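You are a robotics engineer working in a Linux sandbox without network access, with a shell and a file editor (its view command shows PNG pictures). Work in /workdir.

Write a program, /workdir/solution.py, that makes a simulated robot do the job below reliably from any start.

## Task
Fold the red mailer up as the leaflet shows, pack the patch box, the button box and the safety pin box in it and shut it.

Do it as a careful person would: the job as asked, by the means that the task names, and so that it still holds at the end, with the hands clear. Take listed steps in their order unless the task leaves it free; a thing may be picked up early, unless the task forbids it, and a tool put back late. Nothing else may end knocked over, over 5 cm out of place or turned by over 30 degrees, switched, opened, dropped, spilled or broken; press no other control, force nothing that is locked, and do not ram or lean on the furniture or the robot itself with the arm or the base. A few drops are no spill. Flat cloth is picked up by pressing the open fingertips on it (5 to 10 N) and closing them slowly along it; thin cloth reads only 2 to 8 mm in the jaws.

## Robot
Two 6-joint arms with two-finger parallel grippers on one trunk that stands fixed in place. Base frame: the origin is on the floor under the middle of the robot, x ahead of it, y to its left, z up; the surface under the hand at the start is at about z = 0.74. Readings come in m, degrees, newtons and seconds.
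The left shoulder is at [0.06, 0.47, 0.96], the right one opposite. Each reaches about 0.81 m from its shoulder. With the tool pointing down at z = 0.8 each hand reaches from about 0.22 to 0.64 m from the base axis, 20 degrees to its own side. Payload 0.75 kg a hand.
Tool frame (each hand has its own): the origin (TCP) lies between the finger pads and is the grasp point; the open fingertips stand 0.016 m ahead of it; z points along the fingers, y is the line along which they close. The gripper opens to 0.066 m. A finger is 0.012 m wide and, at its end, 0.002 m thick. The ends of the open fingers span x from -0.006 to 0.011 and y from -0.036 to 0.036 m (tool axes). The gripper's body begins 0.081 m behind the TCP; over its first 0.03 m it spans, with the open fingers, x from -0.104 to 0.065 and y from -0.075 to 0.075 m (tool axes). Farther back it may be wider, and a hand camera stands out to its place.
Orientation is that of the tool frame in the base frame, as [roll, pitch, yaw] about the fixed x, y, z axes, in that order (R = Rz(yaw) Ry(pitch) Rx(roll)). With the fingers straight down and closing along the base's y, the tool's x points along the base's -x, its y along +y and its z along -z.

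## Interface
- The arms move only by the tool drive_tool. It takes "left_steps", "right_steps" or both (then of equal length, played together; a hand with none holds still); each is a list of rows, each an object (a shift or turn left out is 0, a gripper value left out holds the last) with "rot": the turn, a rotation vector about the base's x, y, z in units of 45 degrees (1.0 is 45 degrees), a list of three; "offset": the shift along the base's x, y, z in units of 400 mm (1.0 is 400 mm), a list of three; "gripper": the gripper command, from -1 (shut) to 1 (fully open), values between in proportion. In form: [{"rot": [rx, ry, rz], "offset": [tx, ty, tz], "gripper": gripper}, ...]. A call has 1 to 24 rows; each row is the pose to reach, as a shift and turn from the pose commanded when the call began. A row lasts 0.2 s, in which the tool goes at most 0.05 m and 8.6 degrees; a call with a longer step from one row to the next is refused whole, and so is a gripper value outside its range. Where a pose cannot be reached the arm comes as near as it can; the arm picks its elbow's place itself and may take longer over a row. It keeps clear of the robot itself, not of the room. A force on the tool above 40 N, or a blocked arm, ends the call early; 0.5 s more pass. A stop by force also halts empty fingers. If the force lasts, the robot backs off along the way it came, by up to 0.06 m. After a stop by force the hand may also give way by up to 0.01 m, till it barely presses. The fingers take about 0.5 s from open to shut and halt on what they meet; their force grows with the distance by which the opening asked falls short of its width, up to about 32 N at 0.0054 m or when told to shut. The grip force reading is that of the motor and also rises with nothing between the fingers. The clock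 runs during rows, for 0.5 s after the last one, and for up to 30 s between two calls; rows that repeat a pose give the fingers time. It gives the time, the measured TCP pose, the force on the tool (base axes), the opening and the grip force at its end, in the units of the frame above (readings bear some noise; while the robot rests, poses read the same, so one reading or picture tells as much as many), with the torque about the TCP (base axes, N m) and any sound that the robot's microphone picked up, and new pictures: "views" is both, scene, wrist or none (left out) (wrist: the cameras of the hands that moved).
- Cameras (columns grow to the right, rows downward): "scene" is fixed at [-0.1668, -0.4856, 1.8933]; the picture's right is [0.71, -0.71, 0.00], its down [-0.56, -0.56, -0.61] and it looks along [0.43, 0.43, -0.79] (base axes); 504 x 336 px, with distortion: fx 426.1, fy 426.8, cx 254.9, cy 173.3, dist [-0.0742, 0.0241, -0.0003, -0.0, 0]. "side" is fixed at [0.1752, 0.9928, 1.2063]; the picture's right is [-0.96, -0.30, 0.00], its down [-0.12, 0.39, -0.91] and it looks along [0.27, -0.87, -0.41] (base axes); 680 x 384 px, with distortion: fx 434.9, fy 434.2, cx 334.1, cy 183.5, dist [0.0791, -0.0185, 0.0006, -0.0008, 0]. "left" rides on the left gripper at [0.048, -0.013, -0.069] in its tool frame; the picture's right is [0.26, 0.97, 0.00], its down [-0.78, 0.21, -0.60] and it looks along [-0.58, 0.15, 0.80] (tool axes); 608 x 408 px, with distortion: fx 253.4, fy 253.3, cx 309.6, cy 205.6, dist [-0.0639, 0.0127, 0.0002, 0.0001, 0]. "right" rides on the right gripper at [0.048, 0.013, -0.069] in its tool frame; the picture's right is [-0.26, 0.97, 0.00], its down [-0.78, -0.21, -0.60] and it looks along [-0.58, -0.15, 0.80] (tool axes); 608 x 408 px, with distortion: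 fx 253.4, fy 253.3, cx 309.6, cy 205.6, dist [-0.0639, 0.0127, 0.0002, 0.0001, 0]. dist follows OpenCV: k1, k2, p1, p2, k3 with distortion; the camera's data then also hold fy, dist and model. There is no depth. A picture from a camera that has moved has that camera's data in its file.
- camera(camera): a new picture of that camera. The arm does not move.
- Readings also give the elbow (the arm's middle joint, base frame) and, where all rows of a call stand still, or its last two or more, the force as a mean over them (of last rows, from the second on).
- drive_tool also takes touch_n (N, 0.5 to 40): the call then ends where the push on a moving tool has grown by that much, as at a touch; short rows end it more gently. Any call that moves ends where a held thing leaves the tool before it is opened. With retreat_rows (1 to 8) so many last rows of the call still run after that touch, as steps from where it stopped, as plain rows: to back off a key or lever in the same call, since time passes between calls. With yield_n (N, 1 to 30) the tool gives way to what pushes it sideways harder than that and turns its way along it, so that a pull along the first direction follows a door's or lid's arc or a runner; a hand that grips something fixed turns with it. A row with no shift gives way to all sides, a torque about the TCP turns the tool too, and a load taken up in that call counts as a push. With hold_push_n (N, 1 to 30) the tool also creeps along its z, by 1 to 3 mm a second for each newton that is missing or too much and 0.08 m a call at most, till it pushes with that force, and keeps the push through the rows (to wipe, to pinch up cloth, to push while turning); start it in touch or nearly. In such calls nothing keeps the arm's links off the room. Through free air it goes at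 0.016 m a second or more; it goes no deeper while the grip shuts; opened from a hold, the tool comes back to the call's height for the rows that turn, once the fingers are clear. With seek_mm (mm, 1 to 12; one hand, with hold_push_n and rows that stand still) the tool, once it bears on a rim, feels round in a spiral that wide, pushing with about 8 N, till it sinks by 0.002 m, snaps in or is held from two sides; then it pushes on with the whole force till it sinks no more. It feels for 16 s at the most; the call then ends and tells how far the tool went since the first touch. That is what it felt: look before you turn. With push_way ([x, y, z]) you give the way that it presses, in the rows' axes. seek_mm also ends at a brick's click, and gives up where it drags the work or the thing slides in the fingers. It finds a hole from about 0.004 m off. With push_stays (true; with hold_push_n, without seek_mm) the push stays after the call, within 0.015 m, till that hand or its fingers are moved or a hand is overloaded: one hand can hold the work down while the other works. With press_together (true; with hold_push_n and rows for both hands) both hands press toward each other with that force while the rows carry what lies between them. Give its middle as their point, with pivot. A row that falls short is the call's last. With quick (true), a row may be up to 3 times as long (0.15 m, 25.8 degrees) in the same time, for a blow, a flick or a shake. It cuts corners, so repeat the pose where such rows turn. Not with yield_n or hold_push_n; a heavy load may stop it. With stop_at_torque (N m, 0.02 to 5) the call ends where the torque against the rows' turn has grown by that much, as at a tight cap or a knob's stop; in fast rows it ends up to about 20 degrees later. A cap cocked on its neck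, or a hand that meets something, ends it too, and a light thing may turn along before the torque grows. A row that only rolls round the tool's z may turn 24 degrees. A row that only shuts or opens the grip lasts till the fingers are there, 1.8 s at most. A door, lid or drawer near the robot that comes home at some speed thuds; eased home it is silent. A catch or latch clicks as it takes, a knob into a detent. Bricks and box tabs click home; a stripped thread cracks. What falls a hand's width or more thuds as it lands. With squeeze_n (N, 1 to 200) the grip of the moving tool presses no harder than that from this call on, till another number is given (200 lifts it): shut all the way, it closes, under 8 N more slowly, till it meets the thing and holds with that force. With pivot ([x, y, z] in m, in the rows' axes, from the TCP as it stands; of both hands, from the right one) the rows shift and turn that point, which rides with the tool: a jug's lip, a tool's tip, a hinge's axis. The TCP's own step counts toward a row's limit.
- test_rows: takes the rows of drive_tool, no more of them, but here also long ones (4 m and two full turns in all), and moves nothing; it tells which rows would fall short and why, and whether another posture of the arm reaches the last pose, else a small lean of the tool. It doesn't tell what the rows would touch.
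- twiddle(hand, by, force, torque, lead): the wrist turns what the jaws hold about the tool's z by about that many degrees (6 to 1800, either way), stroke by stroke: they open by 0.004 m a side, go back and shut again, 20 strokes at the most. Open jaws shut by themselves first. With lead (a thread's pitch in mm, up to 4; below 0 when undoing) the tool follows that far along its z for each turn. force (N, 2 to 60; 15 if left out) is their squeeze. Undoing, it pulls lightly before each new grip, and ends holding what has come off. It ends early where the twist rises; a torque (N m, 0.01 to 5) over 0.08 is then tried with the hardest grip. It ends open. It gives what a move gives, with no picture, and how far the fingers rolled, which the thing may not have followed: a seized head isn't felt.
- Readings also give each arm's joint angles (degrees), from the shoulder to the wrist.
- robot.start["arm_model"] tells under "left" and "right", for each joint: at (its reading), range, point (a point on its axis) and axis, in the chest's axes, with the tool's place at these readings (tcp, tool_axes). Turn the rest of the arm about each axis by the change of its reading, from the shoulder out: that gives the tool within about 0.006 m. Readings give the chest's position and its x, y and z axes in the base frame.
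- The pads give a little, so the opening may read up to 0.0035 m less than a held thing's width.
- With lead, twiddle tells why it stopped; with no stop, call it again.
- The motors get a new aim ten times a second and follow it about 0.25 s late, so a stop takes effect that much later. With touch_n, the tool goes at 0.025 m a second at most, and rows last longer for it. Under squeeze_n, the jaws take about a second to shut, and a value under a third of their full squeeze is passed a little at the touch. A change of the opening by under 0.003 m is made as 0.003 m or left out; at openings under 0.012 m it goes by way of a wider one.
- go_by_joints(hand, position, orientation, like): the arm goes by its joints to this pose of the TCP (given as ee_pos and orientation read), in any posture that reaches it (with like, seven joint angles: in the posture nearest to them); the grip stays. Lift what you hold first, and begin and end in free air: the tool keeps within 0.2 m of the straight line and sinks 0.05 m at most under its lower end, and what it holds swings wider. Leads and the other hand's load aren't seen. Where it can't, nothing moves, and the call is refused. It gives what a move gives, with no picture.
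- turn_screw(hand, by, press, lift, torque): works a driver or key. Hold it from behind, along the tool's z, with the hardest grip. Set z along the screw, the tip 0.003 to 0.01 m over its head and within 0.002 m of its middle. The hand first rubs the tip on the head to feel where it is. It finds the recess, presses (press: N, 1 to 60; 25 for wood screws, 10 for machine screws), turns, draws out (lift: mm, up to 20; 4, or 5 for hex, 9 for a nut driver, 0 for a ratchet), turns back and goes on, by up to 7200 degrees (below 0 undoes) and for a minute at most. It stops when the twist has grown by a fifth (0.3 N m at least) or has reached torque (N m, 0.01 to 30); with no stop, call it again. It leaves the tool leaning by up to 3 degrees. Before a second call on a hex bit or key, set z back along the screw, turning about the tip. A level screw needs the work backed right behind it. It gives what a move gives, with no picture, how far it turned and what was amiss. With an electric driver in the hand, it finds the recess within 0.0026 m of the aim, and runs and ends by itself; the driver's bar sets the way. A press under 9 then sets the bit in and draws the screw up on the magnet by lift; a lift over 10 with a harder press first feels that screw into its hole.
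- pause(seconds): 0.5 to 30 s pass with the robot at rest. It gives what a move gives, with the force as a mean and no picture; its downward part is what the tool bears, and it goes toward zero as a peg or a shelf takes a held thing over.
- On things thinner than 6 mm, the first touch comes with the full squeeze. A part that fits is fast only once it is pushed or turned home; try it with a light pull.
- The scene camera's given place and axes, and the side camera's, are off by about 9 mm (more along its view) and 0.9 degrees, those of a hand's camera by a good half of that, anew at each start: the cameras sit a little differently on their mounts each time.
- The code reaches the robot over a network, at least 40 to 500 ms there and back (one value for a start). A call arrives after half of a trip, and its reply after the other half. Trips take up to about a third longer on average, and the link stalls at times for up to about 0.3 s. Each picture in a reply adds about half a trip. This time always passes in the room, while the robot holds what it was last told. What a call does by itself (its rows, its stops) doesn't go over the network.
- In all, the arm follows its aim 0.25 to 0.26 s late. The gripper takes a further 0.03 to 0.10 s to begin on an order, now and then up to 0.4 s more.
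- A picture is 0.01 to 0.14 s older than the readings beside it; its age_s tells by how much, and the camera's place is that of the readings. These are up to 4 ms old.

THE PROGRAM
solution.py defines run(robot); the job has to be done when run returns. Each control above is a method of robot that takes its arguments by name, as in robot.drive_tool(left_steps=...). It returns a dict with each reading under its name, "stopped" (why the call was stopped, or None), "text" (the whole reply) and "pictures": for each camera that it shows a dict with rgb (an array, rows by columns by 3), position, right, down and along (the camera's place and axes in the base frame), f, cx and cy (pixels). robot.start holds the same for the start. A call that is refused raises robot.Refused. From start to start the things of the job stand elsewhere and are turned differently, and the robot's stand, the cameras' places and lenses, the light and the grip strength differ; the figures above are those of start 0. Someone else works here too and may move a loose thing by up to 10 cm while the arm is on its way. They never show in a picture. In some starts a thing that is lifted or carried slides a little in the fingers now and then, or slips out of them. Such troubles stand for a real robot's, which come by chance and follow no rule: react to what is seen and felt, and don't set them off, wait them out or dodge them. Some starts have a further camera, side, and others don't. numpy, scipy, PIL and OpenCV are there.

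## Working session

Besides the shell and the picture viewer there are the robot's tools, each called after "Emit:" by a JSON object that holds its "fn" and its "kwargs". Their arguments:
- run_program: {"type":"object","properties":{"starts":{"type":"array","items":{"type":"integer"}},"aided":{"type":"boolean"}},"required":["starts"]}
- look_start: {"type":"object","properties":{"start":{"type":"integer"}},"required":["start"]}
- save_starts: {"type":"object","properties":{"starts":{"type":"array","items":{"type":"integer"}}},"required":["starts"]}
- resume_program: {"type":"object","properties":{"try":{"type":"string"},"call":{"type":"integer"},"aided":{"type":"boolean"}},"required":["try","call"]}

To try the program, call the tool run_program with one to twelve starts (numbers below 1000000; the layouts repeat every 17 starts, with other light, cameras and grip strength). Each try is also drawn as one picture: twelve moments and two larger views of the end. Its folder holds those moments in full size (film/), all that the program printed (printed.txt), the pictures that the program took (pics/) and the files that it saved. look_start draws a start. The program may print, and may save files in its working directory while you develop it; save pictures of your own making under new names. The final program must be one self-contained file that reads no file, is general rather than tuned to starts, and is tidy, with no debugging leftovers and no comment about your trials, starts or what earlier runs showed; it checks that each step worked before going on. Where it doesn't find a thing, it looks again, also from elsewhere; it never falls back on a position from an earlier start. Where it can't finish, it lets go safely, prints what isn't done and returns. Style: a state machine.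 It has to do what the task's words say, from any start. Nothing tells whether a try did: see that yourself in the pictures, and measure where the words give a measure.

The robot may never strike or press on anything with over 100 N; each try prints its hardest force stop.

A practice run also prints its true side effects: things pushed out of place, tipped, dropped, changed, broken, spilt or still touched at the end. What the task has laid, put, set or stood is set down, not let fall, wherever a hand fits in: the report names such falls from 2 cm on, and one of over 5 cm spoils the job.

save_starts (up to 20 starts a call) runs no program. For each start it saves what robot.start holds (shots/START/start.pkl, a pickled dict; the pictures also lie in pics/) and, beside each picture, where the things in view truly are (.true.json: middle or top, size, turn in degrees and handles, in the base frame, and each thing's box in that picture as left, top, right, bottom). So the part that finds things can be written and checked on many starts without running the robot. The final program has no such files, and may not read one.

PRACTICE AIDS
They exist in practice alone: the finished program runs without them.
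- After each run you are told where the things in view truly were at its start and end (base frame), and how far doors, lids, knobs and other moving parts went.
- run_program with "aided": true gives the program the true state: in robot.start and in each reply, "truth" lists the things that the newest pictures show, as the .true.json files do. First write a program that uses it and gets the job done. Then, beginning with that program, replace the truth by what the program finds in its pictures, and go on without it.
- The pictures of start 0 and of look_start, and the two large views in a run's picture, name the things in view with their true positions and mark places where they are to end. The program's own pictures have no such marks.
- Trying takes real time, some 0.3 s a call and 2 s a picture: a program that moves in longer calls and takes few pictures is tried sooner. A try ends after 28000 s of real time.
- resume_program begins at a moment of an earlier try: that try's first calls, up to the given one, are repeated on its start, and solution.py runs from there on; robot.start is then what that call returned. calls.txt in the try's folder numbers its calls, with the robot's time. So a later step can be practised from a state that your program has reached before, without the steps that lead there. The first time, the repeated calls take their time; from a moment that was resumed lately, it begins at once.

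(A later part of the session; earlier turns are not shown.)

```bash
cd /workdir; cat src/d_* src/g_*
```

```text
MIDDLE = Place(0.38, 0.01, 0)
TRAY = dict(front=88, back=88, lid=-13, lfe=90, lbe=90, rfe=90, rbe=90, lo=90, lt=90, li=90, ro=90, rt=90, ri=90)
UPRIGHT = 87.3
FRONT_VIEW = (-130, 100, 200), aim(0, 2, 90)
SIGHTS = ((0, 10, 0, 0.3), (-35, 20, -40, 0.24), (35, 20, 40, 0.24), (0, 35, 0, 0.2), (-60, 5, 30, 0.3),
          (60, 5, -30, 0.3), (-20, 25, 70, 0.22), (20, 25, -70, 0.22))


def carried(panel, angles, point, R, *rest):
    """A pose that is given on the flat blank, taken along with this panel."""
    return (on(panel, point, angles), panel_frames(angles)[panel][0] @ R, *rest)


def lower_at(point, R, grip):
    """The pose that puts the lower of the two fingertips at this point."""
    return point + R[:, 1] * np.sign(R[2, 1]) * grip / 2, R, grip


def behind(mm, point, R, *rest):
    """The same pose, drawn back along the fingers."""
    return (point - R[:, 2] * mm, R, *rest)


def pressing(point, R, grip, force):
    """The two poses in which a hand meets something from above and then bears down on it."""
    return [(point, R, grip), (point, R, grip, -EZ * force)]


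def on_flat_wall(s, angles):
    """A hold on an inner side wall of the flat blank. A hold is the way to its place and the moves made there."""
    R = aim(30, 40)
    return [((-10, s * 205, z), R, 66) for z in (70, 15)], pressing((-10, s * 205, 6.2), R, 66, 20)


def on_base(s, angles):
    """A hold on the base, astride a pair of ears."""
    R = aim(0, 0, 180)
    way = [((x, s * y, z), R, 66) for x, y, z in ((-60, 150, 160), (-15, 85, 130), (-15, 85, 12))]
    return way, pressing((-15, s * 85, 3), R, 66, 18)


def on_front_wall(s, angles):
    """A hold that pinches the front wall from above and sets it upright."""
    found, upright = (carried('front', dict(front=a), (-113, s * 60, 1.5), aim(0, 90, -90 * s))
                      for a in (angles['front'], UPRIGHT - 1))
    way = [((-80, s * 150, 160), found[1], 36), behind(60, *found, 36), (*found, 36)]
    return way, [(*found, 0)] * 3 + pressing(*upright, 0, 5)


def on_back_ear(s, angles):
    """A hold on the base, in which the fingers have first pinched the back ear and so drawn the back wall upright."""
    R, spot = aim(0, 12, 180), A([10, s * 95, 5])
    found = spot + EZ * 48 * max(0, cosd(angles['back']) - cosd(UPRIGHT))
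    way = [((-60, s * 150, 160), R, 40), ((-12, s * 95, 115), R, 40), (found + [-2, 0, 10], R, 40), (found, R, 40)]
    return way, [(found, R, 0)] * 3 + pressing(spot, R, 0, 15)


def round_wall(s, angles):
    """A hold that pinches a finished side wall from above."""
    R = aim(0, 0, 180)
    way = [((x, s * y, z), R, 40) for x, y, z in ((-60, 150, 160), (-25, 95, 130), (-25, 95, 50))]
    return way, [((-25, s * 95, 50), R, 0)] * 2 + pressing((-25, s * 95, 50), R, 0, 12)


def on_wall(s, angles):
    """A hold on top of a finished side wall, from outside."""
    R = aim(-90 * s, 62)
    return [((-10, s * y, z), R, 66) for y, z in ((144, 105), (94, 88))], pressing((-10, s * 94, 80.3), R, 66, 12)


class Bench:
    """What is known of the table and the things on it, with the moves and looks that all steps share."""

    def __init__(self, robot):
        self.rig = Rig(robot)
        self.left, self.right = self.rig.arms
        self.scene = SceneCamera(robot.start)
        self.place, self.places = None, []
        self.angles = dict.fromkeys(Mailer.names[1:], 0.0)
        self.free = np.zeros(GRID.shape[:2], bool)
        self.holds = {}

    def go(self, arm, *path, **options):
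        self.rig.move(arm, *(self.place.pose(*pose) for pose in path), **options)

    def jump(self, arm, pose, flip=False):
        p, R, *_ = self.place.pose(*pose)
        self.rig.jump(arm, (p, R), flipped(arm.inverse(p - R @ TIP_IN_TOOL, R)) if flip else None)

    def other(self, arm):
        return self.left if arm is self.right else self.right

    def rest(self, arm):
        """Takes the hand up and out of the way."""
        self.rig.jump(arm, (A([0.3, arm.s * 0.4, 1.0]), aim(0, 0)))

    def stand_by(self, arm):
        """Takes the hand to where its camera looks into the mailer from the side."""
        self.jump(arm, ((-30, arm.s * 215, 185), aim(-90 * arm.s, 30)))

    def hold(self, arm, grasp):
        """Has this hand hold the mailer in the given way, and takes the other hand off it."""
        if self.holds.get(arm.side, (None,))[0] is not grasp:
            self.let_go(arm)
            way, contact = ([self.place.pose(*pose) for pose in part] for part in grasp(arm.s, self.angles))
            self.rig.jump(arm, way[0])
            self.rig.move(arm, *way)
            self.rig.settle(arm)
            self.holds[arm.side] = grasp, [contact[-1][:3], *[(*contact[-1][:2], way[-1][2])] * 2, *way[::-1]]
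            self.rig.move(arm, *contact, step=0.005)
        self.let_go(self.other(arm))

    def let_go(self, arm):
        if arm.side in self.holds:
            self.rig.move(arm, *self.holds.pop(arm.side)[1])
            self.stand_by(arm) if self.place.near(MIDDLE, 0.08, 20) else self.rest(arm)

    def hands_off(self):
        for arm in self.rig.arms:
            self.let_go(arm)

    def back_off(self, arm):
        """Frees a hand from whatever it was doing."""
        self.holds.pop(arm.side, None)
        p, R = arm.tip()
        grip = min(arm.width + 0.014, OPEN)
        self.rig.move(arm, (p, R, grip), (p - R[:, 2] * 0.09, R, grip), step=0.012, squeeze_n=200)
        self.rig.move(arm, (arm.goal[0] + EZ * max(0, 0.9 - arm.goal[0][2]), R, grip))

    def gaze(self, arm, target, swing, tilt, roll, height):
        """A pose within reach from which the hand's camera sees the target, or the table short of it."""
        toward = unit((target - arm.shoulder) * [1, 1, 0])
        R = aim(math.degrees(math.atan2(toward[1], toward[0])) + swing, tilt, roll)
        ray = R @ [-0.22, 0, 0.975]
        p = target + ray * height / ray[2] - R @ [0.044, 0, -0.085]
        for short in np.arange(0, 0.4, 0.02):
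            pose = p - toward * short, R
            if 0.25 < pose[0][0] < 0.54 and arm.reaches([pose]):
                return pose
        return None

    def spot_blank(self):
        """Searches the table for the flat blank, first with the fixed camera and then with the hands'."""
        for eyes in ([self.scene], [self.scene, *self.rig.arms]):
            views = self.rig.look(*eyes)
            self.place = find_blank(views)
            if self.place and fit_blank(views[0], self.place):
                return views[0]
        return None

    def take_sights(self, counts):
        """Looks at the flat blank from many sides, which calibrates arms and cameras and maps the free table."""
        for arm in self.rig.arms:
            self.rest(arm)
        first = self.spot_blank()
        if first is None:
            return False
        eyes, index, looks = (self.scene, *self.rig.arms), len(self.places), [(self.scene, None, first)]
        for arm, count in zip(self.rig.arms, counts):
            for way in SIGHTS[:count]:
                pose = self.gaze(arm, self.place.at(20, arm.s * 50, 0), *way)
                if pose:
                    self.rig.jump(arm, pose)
                    view, = self.rig.look(arm)
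                    looks.append((arm, arm.q, view))
                    arm.find_fingers(view)
            self.rest(arm)
        looks.append((self.scene, None, *self.rig.look(self.scene)))
        places = self.places + [self.place]
        for _ in range(2):
            for eye in eyes:
                eye.sights = [s for s in eye.sights if s[1] < index]
            for eye, q, view in looks:
                view.t, view.R = eye.camera(q)
                sight(eye, q, view, places[index], index)
            places, miss = calibrate(eyes, places)
        for arm in self.rig.arms:
            arm.goal = arm.tip(arm.aim)
        if miss > 2 or len(self.left.sights) < 4:
            return False
        self.place, self.places = places[index], places
        for eye, q, view in looks:
            view.t, view.R = eye.camera(q)
            self.free |= bare_table(view)
        self.free |= under_mailer(self.place.local(CELLS) / 1000, margin=0.008)
        return True

    def survey(self, *arms, **guesses):
        """Measures the mailer's place and creases; guesses: sets of angles to try for creases that were moved."""
        loose = {k: 1.0 if abs(a) < 4 else 3.0 for k, a in self.angles.items()} | dict.fromkeys(guesses, 10.0)
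        starts = [self.angles | dict(zip(guesses, v)) for v in zip(*guesses.values())] or [self.angles]
        views = self.rig.look(self.scene, *arms)
        best = max((fit_mailer(views, self.place, angles, loose) for angles in starts), key=lambda fit: fit['hits'])
        if best['hits'] < 0.3 * best['sought'] or best['vague'] > 0.002:
            best = self.search(views, best, loose)
        self.place = best['place']
        for crease in {'front', 'back', 'lid', 'lfe', 'lbe', 'rfe', 'rbe', *guesses}:
            self.angles[crease] = best['angles'][crease]
        return best

    def review(self, creases):
        """After a failure, measures the mailer afresh, taking nothing for granted about these creases."""
        self.hands_off()
        if self.place.near(MIDDLE, 0.08, 20):
            arms = self.rig.arms
            for arm in arms:
                self.stand_by(arm)
        else:
            arms = [self.left]
            self.rest(self.right)
            self.jump(self.left, FRONT_VIEW)
        self.survey(*arms)
        for crease in creases:
            self.survey(*arms, **{crease: (self.angles[crease], *range(0, 110, 18))})

    def search(self, views, best, loose):
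        """Looks for a mailer that is not where it was left."""
        for dx, dy in itertools.product(np.arange(-0.09, 0.1, 0.03), repeat=2):
            fit = fit_mailer(views, Place(self.place.x + dx, self.place.y + dy, self.place.yaw), best['angles'],
                             loose, 0.025)
            best = fit if fit['hits'] > 1.2 * best['hits'] else best
        if best['hits'] < 40:
            raise Trouble('the mailer cannot be made out')
        return best

    def pinches(self, arm, low, high):
        """Whether the opening of the hand lies between these millimetres."""
        return low < arm.width * 1000 < high
State = collections.namedtuple('State', 'name step arguments creases fallback', defaults=((), None, None))


class Job(Folds, Boxes):
    """The state machine.

    When a state's step works, the next state follows. When it fails, the creases that it may have changed are
    measured again, and its fallback state follows, or else the same one."""

    def states(self):
        L, R = self.left, self.right
        patch, button, pins = self.cartons
        table = [State('find the blank', self.take_sights, [(8, 6)]), State('find the boxes', self.find_boxes)]
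        table += [State(f'set the {box.name} aside', self.park, [box]) for box in (button, patch, pins)]
        table += [State('slide the blank', self.bring_to_station, [], []),
                  State('measure the blank', self.take_sights, [(4, 8)]),
                  State('lift the wing', self.lift_wing, [], []),
                  State('fold the back wall', self.fold_back_wall, [], ['back', 'lid'], 'lift the wing'),
                  State('lift the front edge', self.lift_front_edge, [], []),
                  State('fold the front wall', self.fold_front_wall, [], ['front'], 'lift the front edge'),
                  State('shift the tray', self.shift_tray, [], [])]
        table += [State(f'fold the {arm.side} {wall} ear', self.fold_ear, [arm, wall], [arm.side[0] + wall[0] + 'e'])
                  for arm in (L, R) for wall in ('front', 'back')]
        table += [State('lean the lid back', self.lean_lid_back, [R], []),
                  State('right the front wall', self.right_front_wall, [R], [])]
        for arm in (R, L):
            wall, creases = f'the {arm.side} wall', [arm.side[0] + k for k in 'oti']
            table += [State('raise ' + wall, self.raise_side_wall, [arm], creases[:1]),
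                      State('roll ' + wall, self.roll_side_wall, [arm], creases),
                      State('lock ' + wall, self.lock_side_wall, [arm], creases, 'roll ' + wall)]
        table += [State('press the right wall home', self.lock_side_wall, [R], [])]
        for box in (patch, button):
            table += [State(f'pack the {box.name}', self.pack, [box], []),
                      State(f'stow the {box.name}', self.stow, [box], [])]
        table += [State(f'pack the {pins.name}', self.pack, [pins], []),
                  State('tidy the row of boxes', self.tidy_row, [], []),
                  State('fold the tuck flap', self.fold_tuck, [R], ['tuck']),
                  State('fold the right wing', self.fold_wing, [R], ['rw']),
                  State('fold the left wing', self.fold_wing, [L], ['lw']),
                  State('shut the lid', self.shut_lid, [L], ['lid', 'tuck'])]
        return table

    def bring_to_station(self):
        """Slides the blank to where both hands can work on its front and back walls."""
        for slack in (1, 1, 1.1, 1.2, 1.3):
            self.drag(self.station)
            if self.place.near(self.station, 0.009 * slack, 3 * slack):
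                return True
        return False

    def attempt(self, state):
        """Runs the step of a state, and frees the hand if that is stopped."""
        try:
            return state.step(*state.arguments)
        except Stopped as stop:
            print(f'Stopped while trying to {state.name}: {stop}')
            self.put_back()
            self.back_off(stop.arm)
            return False

    def work(self, index=0):
        table = self.states()
        names, failures = [state.name for state in table], collections.Counter()
        try:
            while index < len(table):
                state = table[index]
                if self.attempt(state):
                    index += 1
                    continue
                failures[state.name] += 1
                if failures[state.name] == 4:
                    raise Trouble(f'could not {state.name}')
                if state.creases is not None:
                    self.attempt(State('look at the mailer', self.review, [state.creases]))
                index = names.index(state.fallback or state.name)
        except (Trouble, Stopped) as trouble:
            print(f'Gave up: {trouble}. Not done: {", ".join(names[index:])}.')
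        self.finish()

    def finish(self):
        """Lets go of everything and takes both hands away."""
        for step, arguments in ((self.put_back, []), (self.hands_off, []), (self.rest, [self.left]),
                                (self.rest, [self.right])):
            try:
                step(*arguments)
            except Stopped as stop:
                print(f'Stopped while taking the hands away: {stop}')


def run(robot):
    Job(robot).work()
```

```bash
cd /workdir; cat src/e_*
```

```text
CENTROID, GYRATION = A([55, 0, 3]), 185


class Folds(Bench):
    """The steps that fold the mailer. Each tells whether it has worked."""

    def plan_drag(self, goal):
        """The spot from which the blank, trailing behind the fingers, turns most nearly as it should.

        Gives that spot and by how much the hand has to turn farther than the blank."""
        plans, R = [], aim(-90, 0)
        for spot in (A([x, 106, 3]) for x in (-94, -30, 30, 94, 185)):
            poses = [place.pose(spot + EZ * up, R) for place in (self.place, goal) for up in (90, 0)]
            if self.left.reaches(poses) and poses[0][0][0] > 0.28:
                way, lever = self.place.local(goal.at(spot)) - spot, spot - CENTROID
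                trailing = math.degrees(np.cross(lever, way)[2] / (lever @ lever + GYRATION ** 2))
                plans.append((spot, wrap(goal.yaw - self.place.yaw) - trailing))
        if not plans:
            raise Trouble('the blank is out of reach')
        spot, missing = min(plans, key=lambda plan: abs(plan[1]))
        return spot, np.clip(0.7 * missing, -10, 10)

    def drag(self, goal):
        """Slides the flat blank toward the goal under two fingertips."""
        arm, R, press = self.left, aim(-90, 0), -EZ * 13
        spot, extra = self.plan_drag(goal)

        def at(up, push=(0, 0, 0)):
            return spot + EZ * up, R, 60, push

        self.jump(arm, at(95))
        self.go(arm, at(95))
        self.survey(arm)
        self.go(arm, at(9))
        self.rig.settle(arm)
        self.go(arm, at(0), at(0, press), step=0.005)
        start, axes, grip, _ = self.place.pose(*at(0))
        way, turn = goal.at(spot) - start, wrap(goal.yaw - self.place.yaw) + extra
        way, push = 1.08 * way + 0.002 * unit(way), press + 10 * unit(way)
        self.rig.move(arm, (start, axes, grip, push), (start + way, rz(turn) @ axes, grip, push), step=0.01, turn=2)
        for _ in range(2):
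            p, turned = arm.tip()
            lag, twist = (start + way - p) * [1, 1, 0], rotv(rz(turn) @ axes @ turned.T) * EZ
            self.rig.move(arm, (arm.goal[0] + 0.8 * lag, rotm(0.8 * twist) @ arm.goal[1], grip, push), step=0.005, turn=2)
        end = start + way, rz(turn) @ axes, grip
        self.rig.move(arm, end, (end[0] + EZ * 0.01, *end[1:]), (end[0] + EZ * 0.1, *end[1:]))
        self.place = goal
        self.go(arm, ((-30, 0, 170), aim(-goal.yaw, 0), 66))
        self.survey(arm)

    def lever(self, arm, panel, edge, out, roll, lean, angle, press, squeeze, wait):
        """Bends a flat panel up by its edge: one finger stands on the panel while the other squeezes the edge."""
        n = A([cosd(out), sind(out), 0])
        R, z = rot(n, lean) @ aim(out + 180, 1.9, roll), 2.05 + 4.9 * sind(abs(lean))

        def at(gap, up=0, bend=0, force=0, grip=66):
            return carried(panel, {panel: bend}, A([*edge, z + up]) + n * (gap - 33), R, grip, -EZ * force)

        self.go(arm, at(3, 70))
        self.survey(arm)
        self.go(arm, at(3, 20), at(3, 5), step=0.015)
        self.rig.settle(arm)
        self.go(arm, at(3), at(3, force=press), step=0.005)
        self.go(arm, *[at(0.5, force=press, grip=52)] * 4, squeeze_n=squeeze)
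        if self.pinches(arm, 56, 65):
            self.go(arm, *(at(0.5, 0, angle * share, press, 52) for share in (1 / 3, 2 / 3, 1)), turn=3)
            self.rig.wait(wait)
            worked, half = self.pinches(arm, 56, 65), angle / 2
            self.go(arm, at(0.5, 0, half, press / 2, 52))
        else:
            worked, half = False, 0
        self.go(arm, at(3, 0, half, 2), at(3, 4, half), at(3, 30, half))
        self.go(arm, at(3, 70), squeeze_n=200)
        return worked

    def lift_wing(self):
        """Bends the lid's left wing up, so that it can serve as a handle."""
        if self.angles['back'] > 20:
            return True
        self.hold(self.right, on_flat_wall)
        self.jump(self.left, ((190, 120, 110), aim(-90, 0, -90)))
        if not self.lever(self.left, 'lw', (200, 151), 90, -90, -22, 38, 13, 10, 3):
            return False
        self.angles['lw'] = 17
        return True

    def fold_back_wall(self):
        """Takes the lid by its wing and carries it far over, till the back wall stays upright."""
        arm, now = self.left, self.angles
        self.hold(self.right, on_flat_wall)

        def wing(back, bend, grip=0, off=0, out=0, lid=0):
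            return carried('lw', dict(back=back, lid=lid, lw=bend), (195, 122 + out, 1.5 + off), aim(-90, 90, -90), grip)

        def scoop(y, z):
            return lower_at(A([195, y, z]), aim(-90, 60, -90), 66)

        way_out = [((-10, 200, 200), aim(-100, 70, -90), 30), ((-120, 130, 200), aim(-110, 50, -90), 30)]
        if now['back'] < 20:
            self.go(arm, ((-20, 60, 130), aim(-90, 0, -90), 66))
            self.jump(arm, scoop(175, 90), flip=True)
            self.go(arm, scoop(165, 20))
            self.rig.settle(arm)
            self.go(arm, scoop(160, 5), scoop(135, 5), step=0.01)
            self.go(arm, wing(0, 35, 50, 22), wing(0, 35, 12, 3), wing(0, 35), step=0.005)
        else:
            self.jump(arm, way_out[1], flip=True)
            self.go(arm, way_out[0], *(wing(now['back'], 0, grip, out=out, lid=now['lid'])
                                       for grip, out in ((50, 60), (50, 0), (0, 0), (0, 0))))
        if not self.pinches(arm, 1, 9):
            self.back_off(arm)
            return False
        backs = [a for a in (15, 28, 40, 55, 70, 83, 95, 108, 120, 130, 140, 150, 157, 163) if a > now['back']]
        bends = np.interp(backs, (15, 95, 160), (35, 5, -24))
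        self.go(arm, *map(wing, backs, bends), step=0.015)
        self.rig.wait(18)
        self.go(arm, wing(140, -14), wing(120, -5), wing(105, 0), wing(93, 0), step=0.015)
        self.go(arm, wing(93, 0, 40), wing(93, 0, 40, out=60))
        now.update(back=85, lid=5, lw=0, lbe=-8, rbe=-8)
        self.go(arm, *way_out)
        self.jump(arm, FRONT_VIEW)
        self.survey(arm, back=(85, 70, 100, 55), lid=(5, 5, 5, 5))
        return now['back'] > 77

    def lift_front_edge(self):
        """Bends the front wall up by its notch, till a finger fits under it."""
        if self.angles['front'] > 20:
            return True
        self.hold(self.right, on_flat_wall)
        if not self.lever(self.left, 'front', (-123.5, 0), 180, 90, 0, 34, 12, 12, 7):
            return False
        self.angles['front'] = 14
        return True

    def fold_front_wall(self):
        """Scoops the front wall up and pushes it far over, till it stays upright."""
        arm, y = self.left, -25
        self.hold(self.right, on_flat_wall)

        def low(x, z, tilt, grip=66):
            return lower_at(A([x, y, z]), aim(0, tilt, 90), grip)

        def pinch(front, grip=0, off=0):
            return carried('front', dict(front=front), (-114, y, 1.5 + off), aim(0, 90, 90), grip)

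        def push(front, tilt):
            x, _, z = on('front', (-116, y, -0.5), dict(front=front))
            return low(x, z, tilt, 30)

        if self.angles['front'] < 35:
            self.go(arm, low(-135, 70, 30), low(-142, 25, 50))
            self.rig.settle(arm)
            self.go(arm, low(-138, 5, 52), low(-116, 5, 52), step=0.008)
            self.go(arm, pinch(36, 50, 23), pinch(42, 12, 4), pinch(45), step=0.005)
            if not self.pinches(arm, 1, 12):
                self.back_off(arm)
                return False
            self.go(arm, pinch(58), pinch(72), pinch(85), step=0.008)
        else:
            self.go(arm, low(-125, 110, 25, 30), push(self.angles['front'] - 25, 25), push(85, 25), step=0.015)
        self.go(arm, push(100, 25), push(120, 35), push(140, 35), push(160, 32), step=0.008)
        self.rig.wait(16)
        self.go(arm, push(140, 35), push(115, 35), push(95, 35), push(80, 35), low(-85, 100, 30, 30), step=0.012)
        self.angles.update(front=87, lfe=-11, rfe=-11)
        self.go(arm, (*FRONT_VIEW, 36))
        self.survey(arm, front=(87, 72, 102, 55, 14))
        return self.angles['front'] > 77

    def shift_tray(self):
        """Takes the mailer by its front wall to the middle, where both hands reach its sides."""
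        arm, R = self.left, aim(0, 0, 90)
        self.hands_off()
        self.rest(self.right)

        def at(z, grip=0):
            return (-61, 35, z), R, grip

        self.jump(arm, FRONT_VIEW)
        self.go(arm, at(110, 36), at(55, 36), at(55), at(55), at(59))
        if self.pinches(arm, 1, 6):
            turned = Place(MIDDLE.x, 0.9 * self.place.y + 0.1 * MIDDLE.y, 0.15 * self.place.yaw)
            way = self.place.toward(turned, 0.5), turned, turned.toward(MIDDLE, 0.5, 1), MIDDLE
            self.rig.move(arm, *(place.pose(*at(59)) for place in way), step=0.012, turn=3)
            self.place = MIDDLE
        self.go(arm, at(55), at(55, 30), at(130, 30), ((-80, 200, 150), R, 30))
        self.stand_by(arm)
        self.survey(arm)
        return self.place.near(MIDDLE, 0.015, 5)

    def fold_ear(self, arm, wall):
        """Sweeps an ear in with the shut fingers and on beyond square, till it stays in."""
        s, k, ear = arm.s, 1 if wall == 'back' else -1, arm.side[0] + wall[0] + 'e'
        self.hold(self.other(arm), on_base)
        stand = min(self.angles[wall], 88)

        def at(a):
            azimuth = np.interp(a, (0, 90, 155), (-92, -88, -80) if k > 0 else (-87, -88, -96))
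            point = on(ear, (k * 73, s * (95 + np.interp(a, (30, 100), (47, 36))), -3), {ear: a, wall: stand})
            early = np.interp(a, (25, 55, 85), (1, 0.3, 0))
            return point + EZ * 5 * early, aim(s * azimuth, 56 - 6 * early, s * 32 * early * (k > 0))

        first = min(self.angles[ear], 85) - 20
        self.jump(arm, behind(70, *at(first)))
        self.go(arm, behind(70, *at(first)), at(first))
        self.go(arm, *(at(a) for a in (0, 25, 55, 85, 115, 140, 157) if a > first), step=0.01)
        self.rig.wait(6)
        self.go(arm, at(135), at(110), at(85), at(72), behind(70, *at(72)), step=0.012)
        self.stand_by(arm)
        self.survey(arm, **{ear: (89, 74, 104, 55, 30, 0)})
        return self.angles[ear] > 82

    def lean_lid_back(self, arm):
        """Bends the lid back by a wing, so that it stays out of the side walls' way, and sets the back wall upright."""
        s, now = arm.s, self.angles
        self.hold(self.other(arm), on_base)
        R = rz(-15 * s) @ aim(-90 * s, 90, -90 * s)

        def at(back, lid, grip=0, out=0):
            return carried('lid', dict(back=back, lid=lid), (195, s * (122 + out), 1.5), R, grip)

        back, lid = now['back'], now['lid']
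        self.jump(arm, at(back, lid, out=90))
        self.go(arm, at(back, lid, 50, 70), at(back, lid, 50), at(back, lid), at(back, lid))
        if self.pinches(arm, 1, 6):
            if lid > -8:
                self.go(arm, at(84, -15), at(88, -30), at(92, -45), step=0.008)
                self.rig.wait(4)
            self.go(arm, at(95, -30), at(98, -22), at(90, -15), step=0.01)
            back, lid = 90, -15
        self.go(arm, at(back, lid, 40), at(back, lid, 40, 90))
        self.stand_by(arm)
        self.survey(arm, back=(84, 76, 76), lid=(-13, -13, 3))
        return now['back'] > 68 and now['lid'] < -7

    def right_front_wall(self, arm):
        """Nudges the front wall upright, where folding its ears has tipped it outward."""
        self.hold(self.other(arm), on_base)

        def at(x):
            return A([x, arm.s * 89, 48]), aim(-90 * arm.s, 56)

        self.jump(arm, behind(60, *at(-95)))
        self.go(arm, behind(60, *at(-95)), at(-95))
        self.go(arm, at(-62), at(-80), step=0.007)
        self.go(arm, behind(60, *at(-80)))
        self.stand_by(arm)
        self.survey(arm, front=(87, 77))
        return self.angles['front'] > 81

    def hold_for_wall(self, arm):
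        """Has the other hand hold its own side, so that front and back wall are upright and the side wall can pass."""
        other = self.other(arm)
        if self.rolled(other):
            self.hold(other, round_wall)
        elif other.side not in self.holds:
            for tries_left in (2, 1, 0):
                if abs(self.angles['front'] - UPRIGHT) > 3:
                    self.hold(other, on_front_wall)
                self.hold(other, on_back_ear)
                self.survey(arm, back=(UPRIGHT,), front=(UPRIGHT,))
                if not tries_left or max(abs(self.angles[wall] - UPRIGHT) for wall in ('front', 'back')) < 3:
                    break
                self.let_go(other)
                self.survey(arm, other)

    @staticmethod
    def jaws(s, point, tilt, grip, end):
        """A pose for work on a side wall; end: +1 puts the upper fingertip at the point, -1 the lower one."""
        across = A([0, -s * cosd(tilt), sind(tilt)])
        return point - end * across * grip / 2, rot(EX, -s * tilt) @ rot(EY, -7) @ aim(-90 * s, 0, -90 * s), grip

    def raise_side_wall(self, arm):
        """Tips the tray till a finger fits under a side wall and carries that upright, so that it stays half raised."""
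        s, other, (outer, inner) = arm.s, self.other(arm), (arm.side[0] + k for k in 'oi')
        if self.angles[outer] > 30:
            return True
        self.rig.clicks = 0
        self.hands_off()
        self.survey(arm, other)
        self.hold(other, on_front_wall)
        point, R, _, push = on_front_wall(-s, self.angles)[1][-1]

        def tipped(a):
            turn, edge = rot(EX, s * a), A([0, -s * 100, 0])
            return edge + turn @ (point - edge), turn @ R

        def scoop(y, z, tilt):
            return self.jaws(s, A([-25, s * y, z]), tilt, 66, -1)

        def pinch(a, b, grip=0, off=0, reach=52):
            point = on(inner, (-25, s * (178.2 + reach), 1.5 + off), {outer: a, inner: b})
            return self.jaws(s, point, 90 - a - b, grip, 0)

        self.jump(arm, scoop(275, 60, 45))
        self.go(arm, scoop(265, 20, 52), scoop(262, 7, 54))
        self.rig.settle(arm)
        self.go(other, tipped(0), tipped(7), turn=1)
        self.go(arm, scoop(232, 7, 54), step=0.01)
        self.go(other, tipped(0), (point, R, 0, push), turn=1)
        self.go(arm, pinch(12, 20, 50, 23), pinch(16, 20, 12, 4), pinch(18, 20), pinch(18, 20), step=0.006)
        if not self.pinches(arm, 1, 9):
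            self.back_off(arm)
            return False
        self.go(arm, pinch(30, 20), pinch(45, 20), pinch(60, 17), pinch(75, 15), pinch(90, 13), step=0.012)
        self.rig.wait(3)
        worked = self.pinches(arm, 1, 9)
        self.go(arm, pinch(70, 10), pinch(50, 8), pinch(50, 8, 30), pinch(50, 8, 30, reach=95), step=0.015)
        self.let_go(other)
        self.survey(arm, other, **{outer: (48, 30, 0), inner: (8, 5, 0)})
        return worked

    def roll_side_wall(self, arm):
        """Sweeps the inner wall over the ears and down, squeezes the double wall and slides its tabs to their slots."""
        s, (outer, top, inner) = arm.s, (arm.side[0] + k for k in 'oti')
        if self.rolled(arm):
            return True
        self.hold_for_wall(arm)

        def sweep(a, curl, tilt):
            reach = np.interp(curl, (92, 145), (52, 59))
            point = on(inner, (-25, s * (178.2 + reach), -0.5), {outer: a, top: curl / 2, inner: curl / 2})
            gap = np.interp(curl, (120, 160), (103.5, 101)) - s * point[1]
            return self.jaws(s, point, tilt, 66 if curl < 100 else min(66, gap / cosd(tilt)), 1)

        def astride(y, z, grip):
            return self.jaws(s, A([-25, s * y, z]), 0, grip, 0)

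        lean, curl = self.angles[outer], self.angles[top] + self.angles[inner]
        if curl < 40:
            stages = (lean - 8, curl, 58), (70, 25, 52), (86, 50, 40), (90, 70, 27), (90, 92, 17)
        else:
            stages = (lean - 5, curl - 20, 58), (70, curl - 5, 37), (90, min(curl, 99), 17)
        self.jump(arm, behind(40, *sweep(*stages[0])))
        self.go(arm, behind(40, *sweep(*stages[0])))
        self.go(arm, *(sweep(*stage) for stage in (*stages, (90, 120, 14), (90, 145, 9), (90, 160, 3))), step=0.008)
        self.go(arm, astride(92, 18, 14), astride(95, 21, 0), astride(95, 21, 0))
        rolled = self.pinches(arm, 6, 12)
        if rolled:
            self.go(arm, *[astride(95, 21, 0)] * 3, squeeze_n=4)
            if arm.squeeze > 12:
                self.go(arm, *[astride(95, 21, 12)] * 3, *[astride(95, 21, 0)] * 7)
            self.go(arm, astride(95, 14, 0), step=0.003)
            self.go(arm, *[astride(95, 14, 24)] * 2, squeeze_n=200)
        self.go(arm, astride(92, 14 if rolled else 21, 40), astride(92, 120, 40))
        self.survey(arm, **{outer: (90, 50, 50), top: (80, 45, 20), inner: (100, 62, 45)})
        return self.rolled(arm)

    def rolled(self, arm):
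        outer, top, inner = (self.angles[arm.side[0] + k] for k in 'oti')
        return outer > 75 and top + inner > 155

    def lock_side_wall(self, arm):
        """Presses on top of the rolled wall till its tabs are home."""
        s, (outer, top, inner) = arm.s, (arm.side[0] + k for k in 'oti')
        self.hold_for_wall(arm)

        def at(z, force=0):
            return (-25, s * 93, z), aim(0, 0, -90 * s), 0, -EZ * force

        self.jump(arm, at(120))
        for force in (22, 25):
            self.go(arm, at(120), at(84))
            self.rig.settle(arm)
            self.go(arm, at(76), at(75, force), step=0.004)
            self.go(arm, at(76), at(120), step=0.012)
            if self.rig.clicks:
                break
        self.stand_by(arm)
        self.survey(arm, **{outer: (90, 50), top: (90, 47), inner: (90, 64)})
        if not self.rolled(arm):
            return False
        self.angles.update({outer: 90, top: 90, inner: 90})
        return True

    def fold_tuck(self, arm):
        """Takes the tuck flap by its end and bends it till it stays well turned in."""
        s, now = arm.s, self.angles
        self.hold(self.other(arm), on_wall)

        def at(tuck, grip=0, out=0):
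            return carried('tuck', now | dict(tuck=tuck), (283, s * (64 + out), 1.5), aim(-90 * s, 90, 90 * s), grip)

        first = now['tuck']
        self.stand_by(arm)
        self.jump(arm, at(first, out=110))
        self.go(arm, at(first, 50, 60), at(first, 50), at(first), at(first))
        if self.pinches(arm, 1, 6):
            self.go(arm, *map(at, np.linspace(first, 112, 7)[1:]), turn=8)
            self.rig.wait(2)
            self.go(arm, at(85), at(60), turn=8)
            first = 60
        self.go(arm, at(first, 16), at(first, 16, 90))
        self.stand_by(arm)
        self.survey(arm, tuck=(60, 45, 75, 25, 0))
        return now['tuck'] > 45

    def fold_wing(self, arm):
        """Rolls a wing of the lid over with one finger and squeezes it against the other, till it stays square."""
        s, wing, now = arm.s, arm.side[0] + 'w', self.angles
        self.hold(self.other(arm), on_wall)
        R, lid = rz(-15 * s) @ aim(-90 * s, 90, -90 * s), now['lid']

        def at(a, forward=0, margin=66, out=0):
            height = 42 * sind(a) + (1.5 if a > 90 else -4) * abs(cosd(a))
            grip = min(66, height + 1.5 + margin) if a > 90 else 66
            point = 200, s * (87.2 + 42 * cosd(a) + 1.5 * sind(a) + out), 1.5 + height - grip / 2
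            return carried('lid', dict(back=now['back'], lid=lid + forward), point, R, grip)

        first = min(now[wing], 85) - 25
        self.jump(arm, at(first, out=90))
        self.go(arm, at(first, out=50), at(first))
        self.go(arm, *(at(*stage) for stage in ((10, 8), (35, 16), (65, 16), (95, 14), (120, 12, 8), (142, 10, 2),
                                                (160, 10, 0)) if stage[0] > first), step=0.01)
        self.rig.wait(2)
        self.go(arm, at(135, 10, 6), at(110, 10, 10), at(85, 10), at(70, 10), at(70, 10, out=90), step=0.012)
        self.stand_by(arm)
        self.survey(arm, **{wing: (90, 75, 105, 50, 0)})
        return now[wing] > 84

    def shut_lid(self, arm):
        """Brings the lid down with one finger on it and one on the tuck flap, which so goes in behind the front wall."""
        s, now = arm.s, self.angles
        self.hold(self.other(arm), on_wall)

        def astride(lid, tuck, down, back, grip=None, tilt=0, push=(0, 0, 0)):
            angles = dict(back=90, lid=lid, tuck=tuck)
            flap, top = on('tuck', (247 + down, s * 30, -1), angles), on('lid', (247 - back, s * 30, -1), angles)
            if grip is None:
                grip, tilt = np.linalg.norm(top - flap), math.degrees(math.atan2(top[2] - flap[2], top[0] - flap[0]))
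            half = A([cosd(tilt), 0, sind(tilt)]) * grip / 2
            return flap + half if down else top - half, rot(EY, -tilt) @ aim(-90 * s, 22), grip, push

        first = astride(now['back'] + now['lid'] - 90, now['tuck'], 38, 0, 66)
        self.go(arm, ((20, s * 190, 270), aim(-90 * s, 35), 66), (first[0] + EZ * 30, *first[1:]))
        self.go(arm, first, astride(15, 78, 38, 0, 60, 0, (0, 0, -2)),
                *(astride(*stage, push=(ahead, 0, -3)) for *stage, ahead in (
                    (30, 95, 40, 24, 1), (42, 112, 40, 34, 2), (52, 120, 40, 40, 3), (58, 118, 38, 40, 3),
                    (65, 112, 34, 40, 3))), step=0.008)
        self.go(arm, *(astride(lid, 90, 0, 38, 66, tilt, (0, 0, -3)) for lid, tilt in ((66, 22), (75, 12), (84, 5), (91, 0))),
                step=0.006)
        self.rig.wait(8)
        point, R, grip, _ = astride(88, 90, 0, 38, 66)
        self.go(arm, (point, R, grip), (point + EZ * 15, R, grip), step=0.008)
        self.go(arm, (point + EZ * 110, R, grip))
        now.update(back=90, lid=90, tuck=90, lw=90, rw=90)
        self.stand_by(arm)
        self.survey(arm, lid=(90, 80, 65, 45, 25))
        return now['lid'] > 86
```

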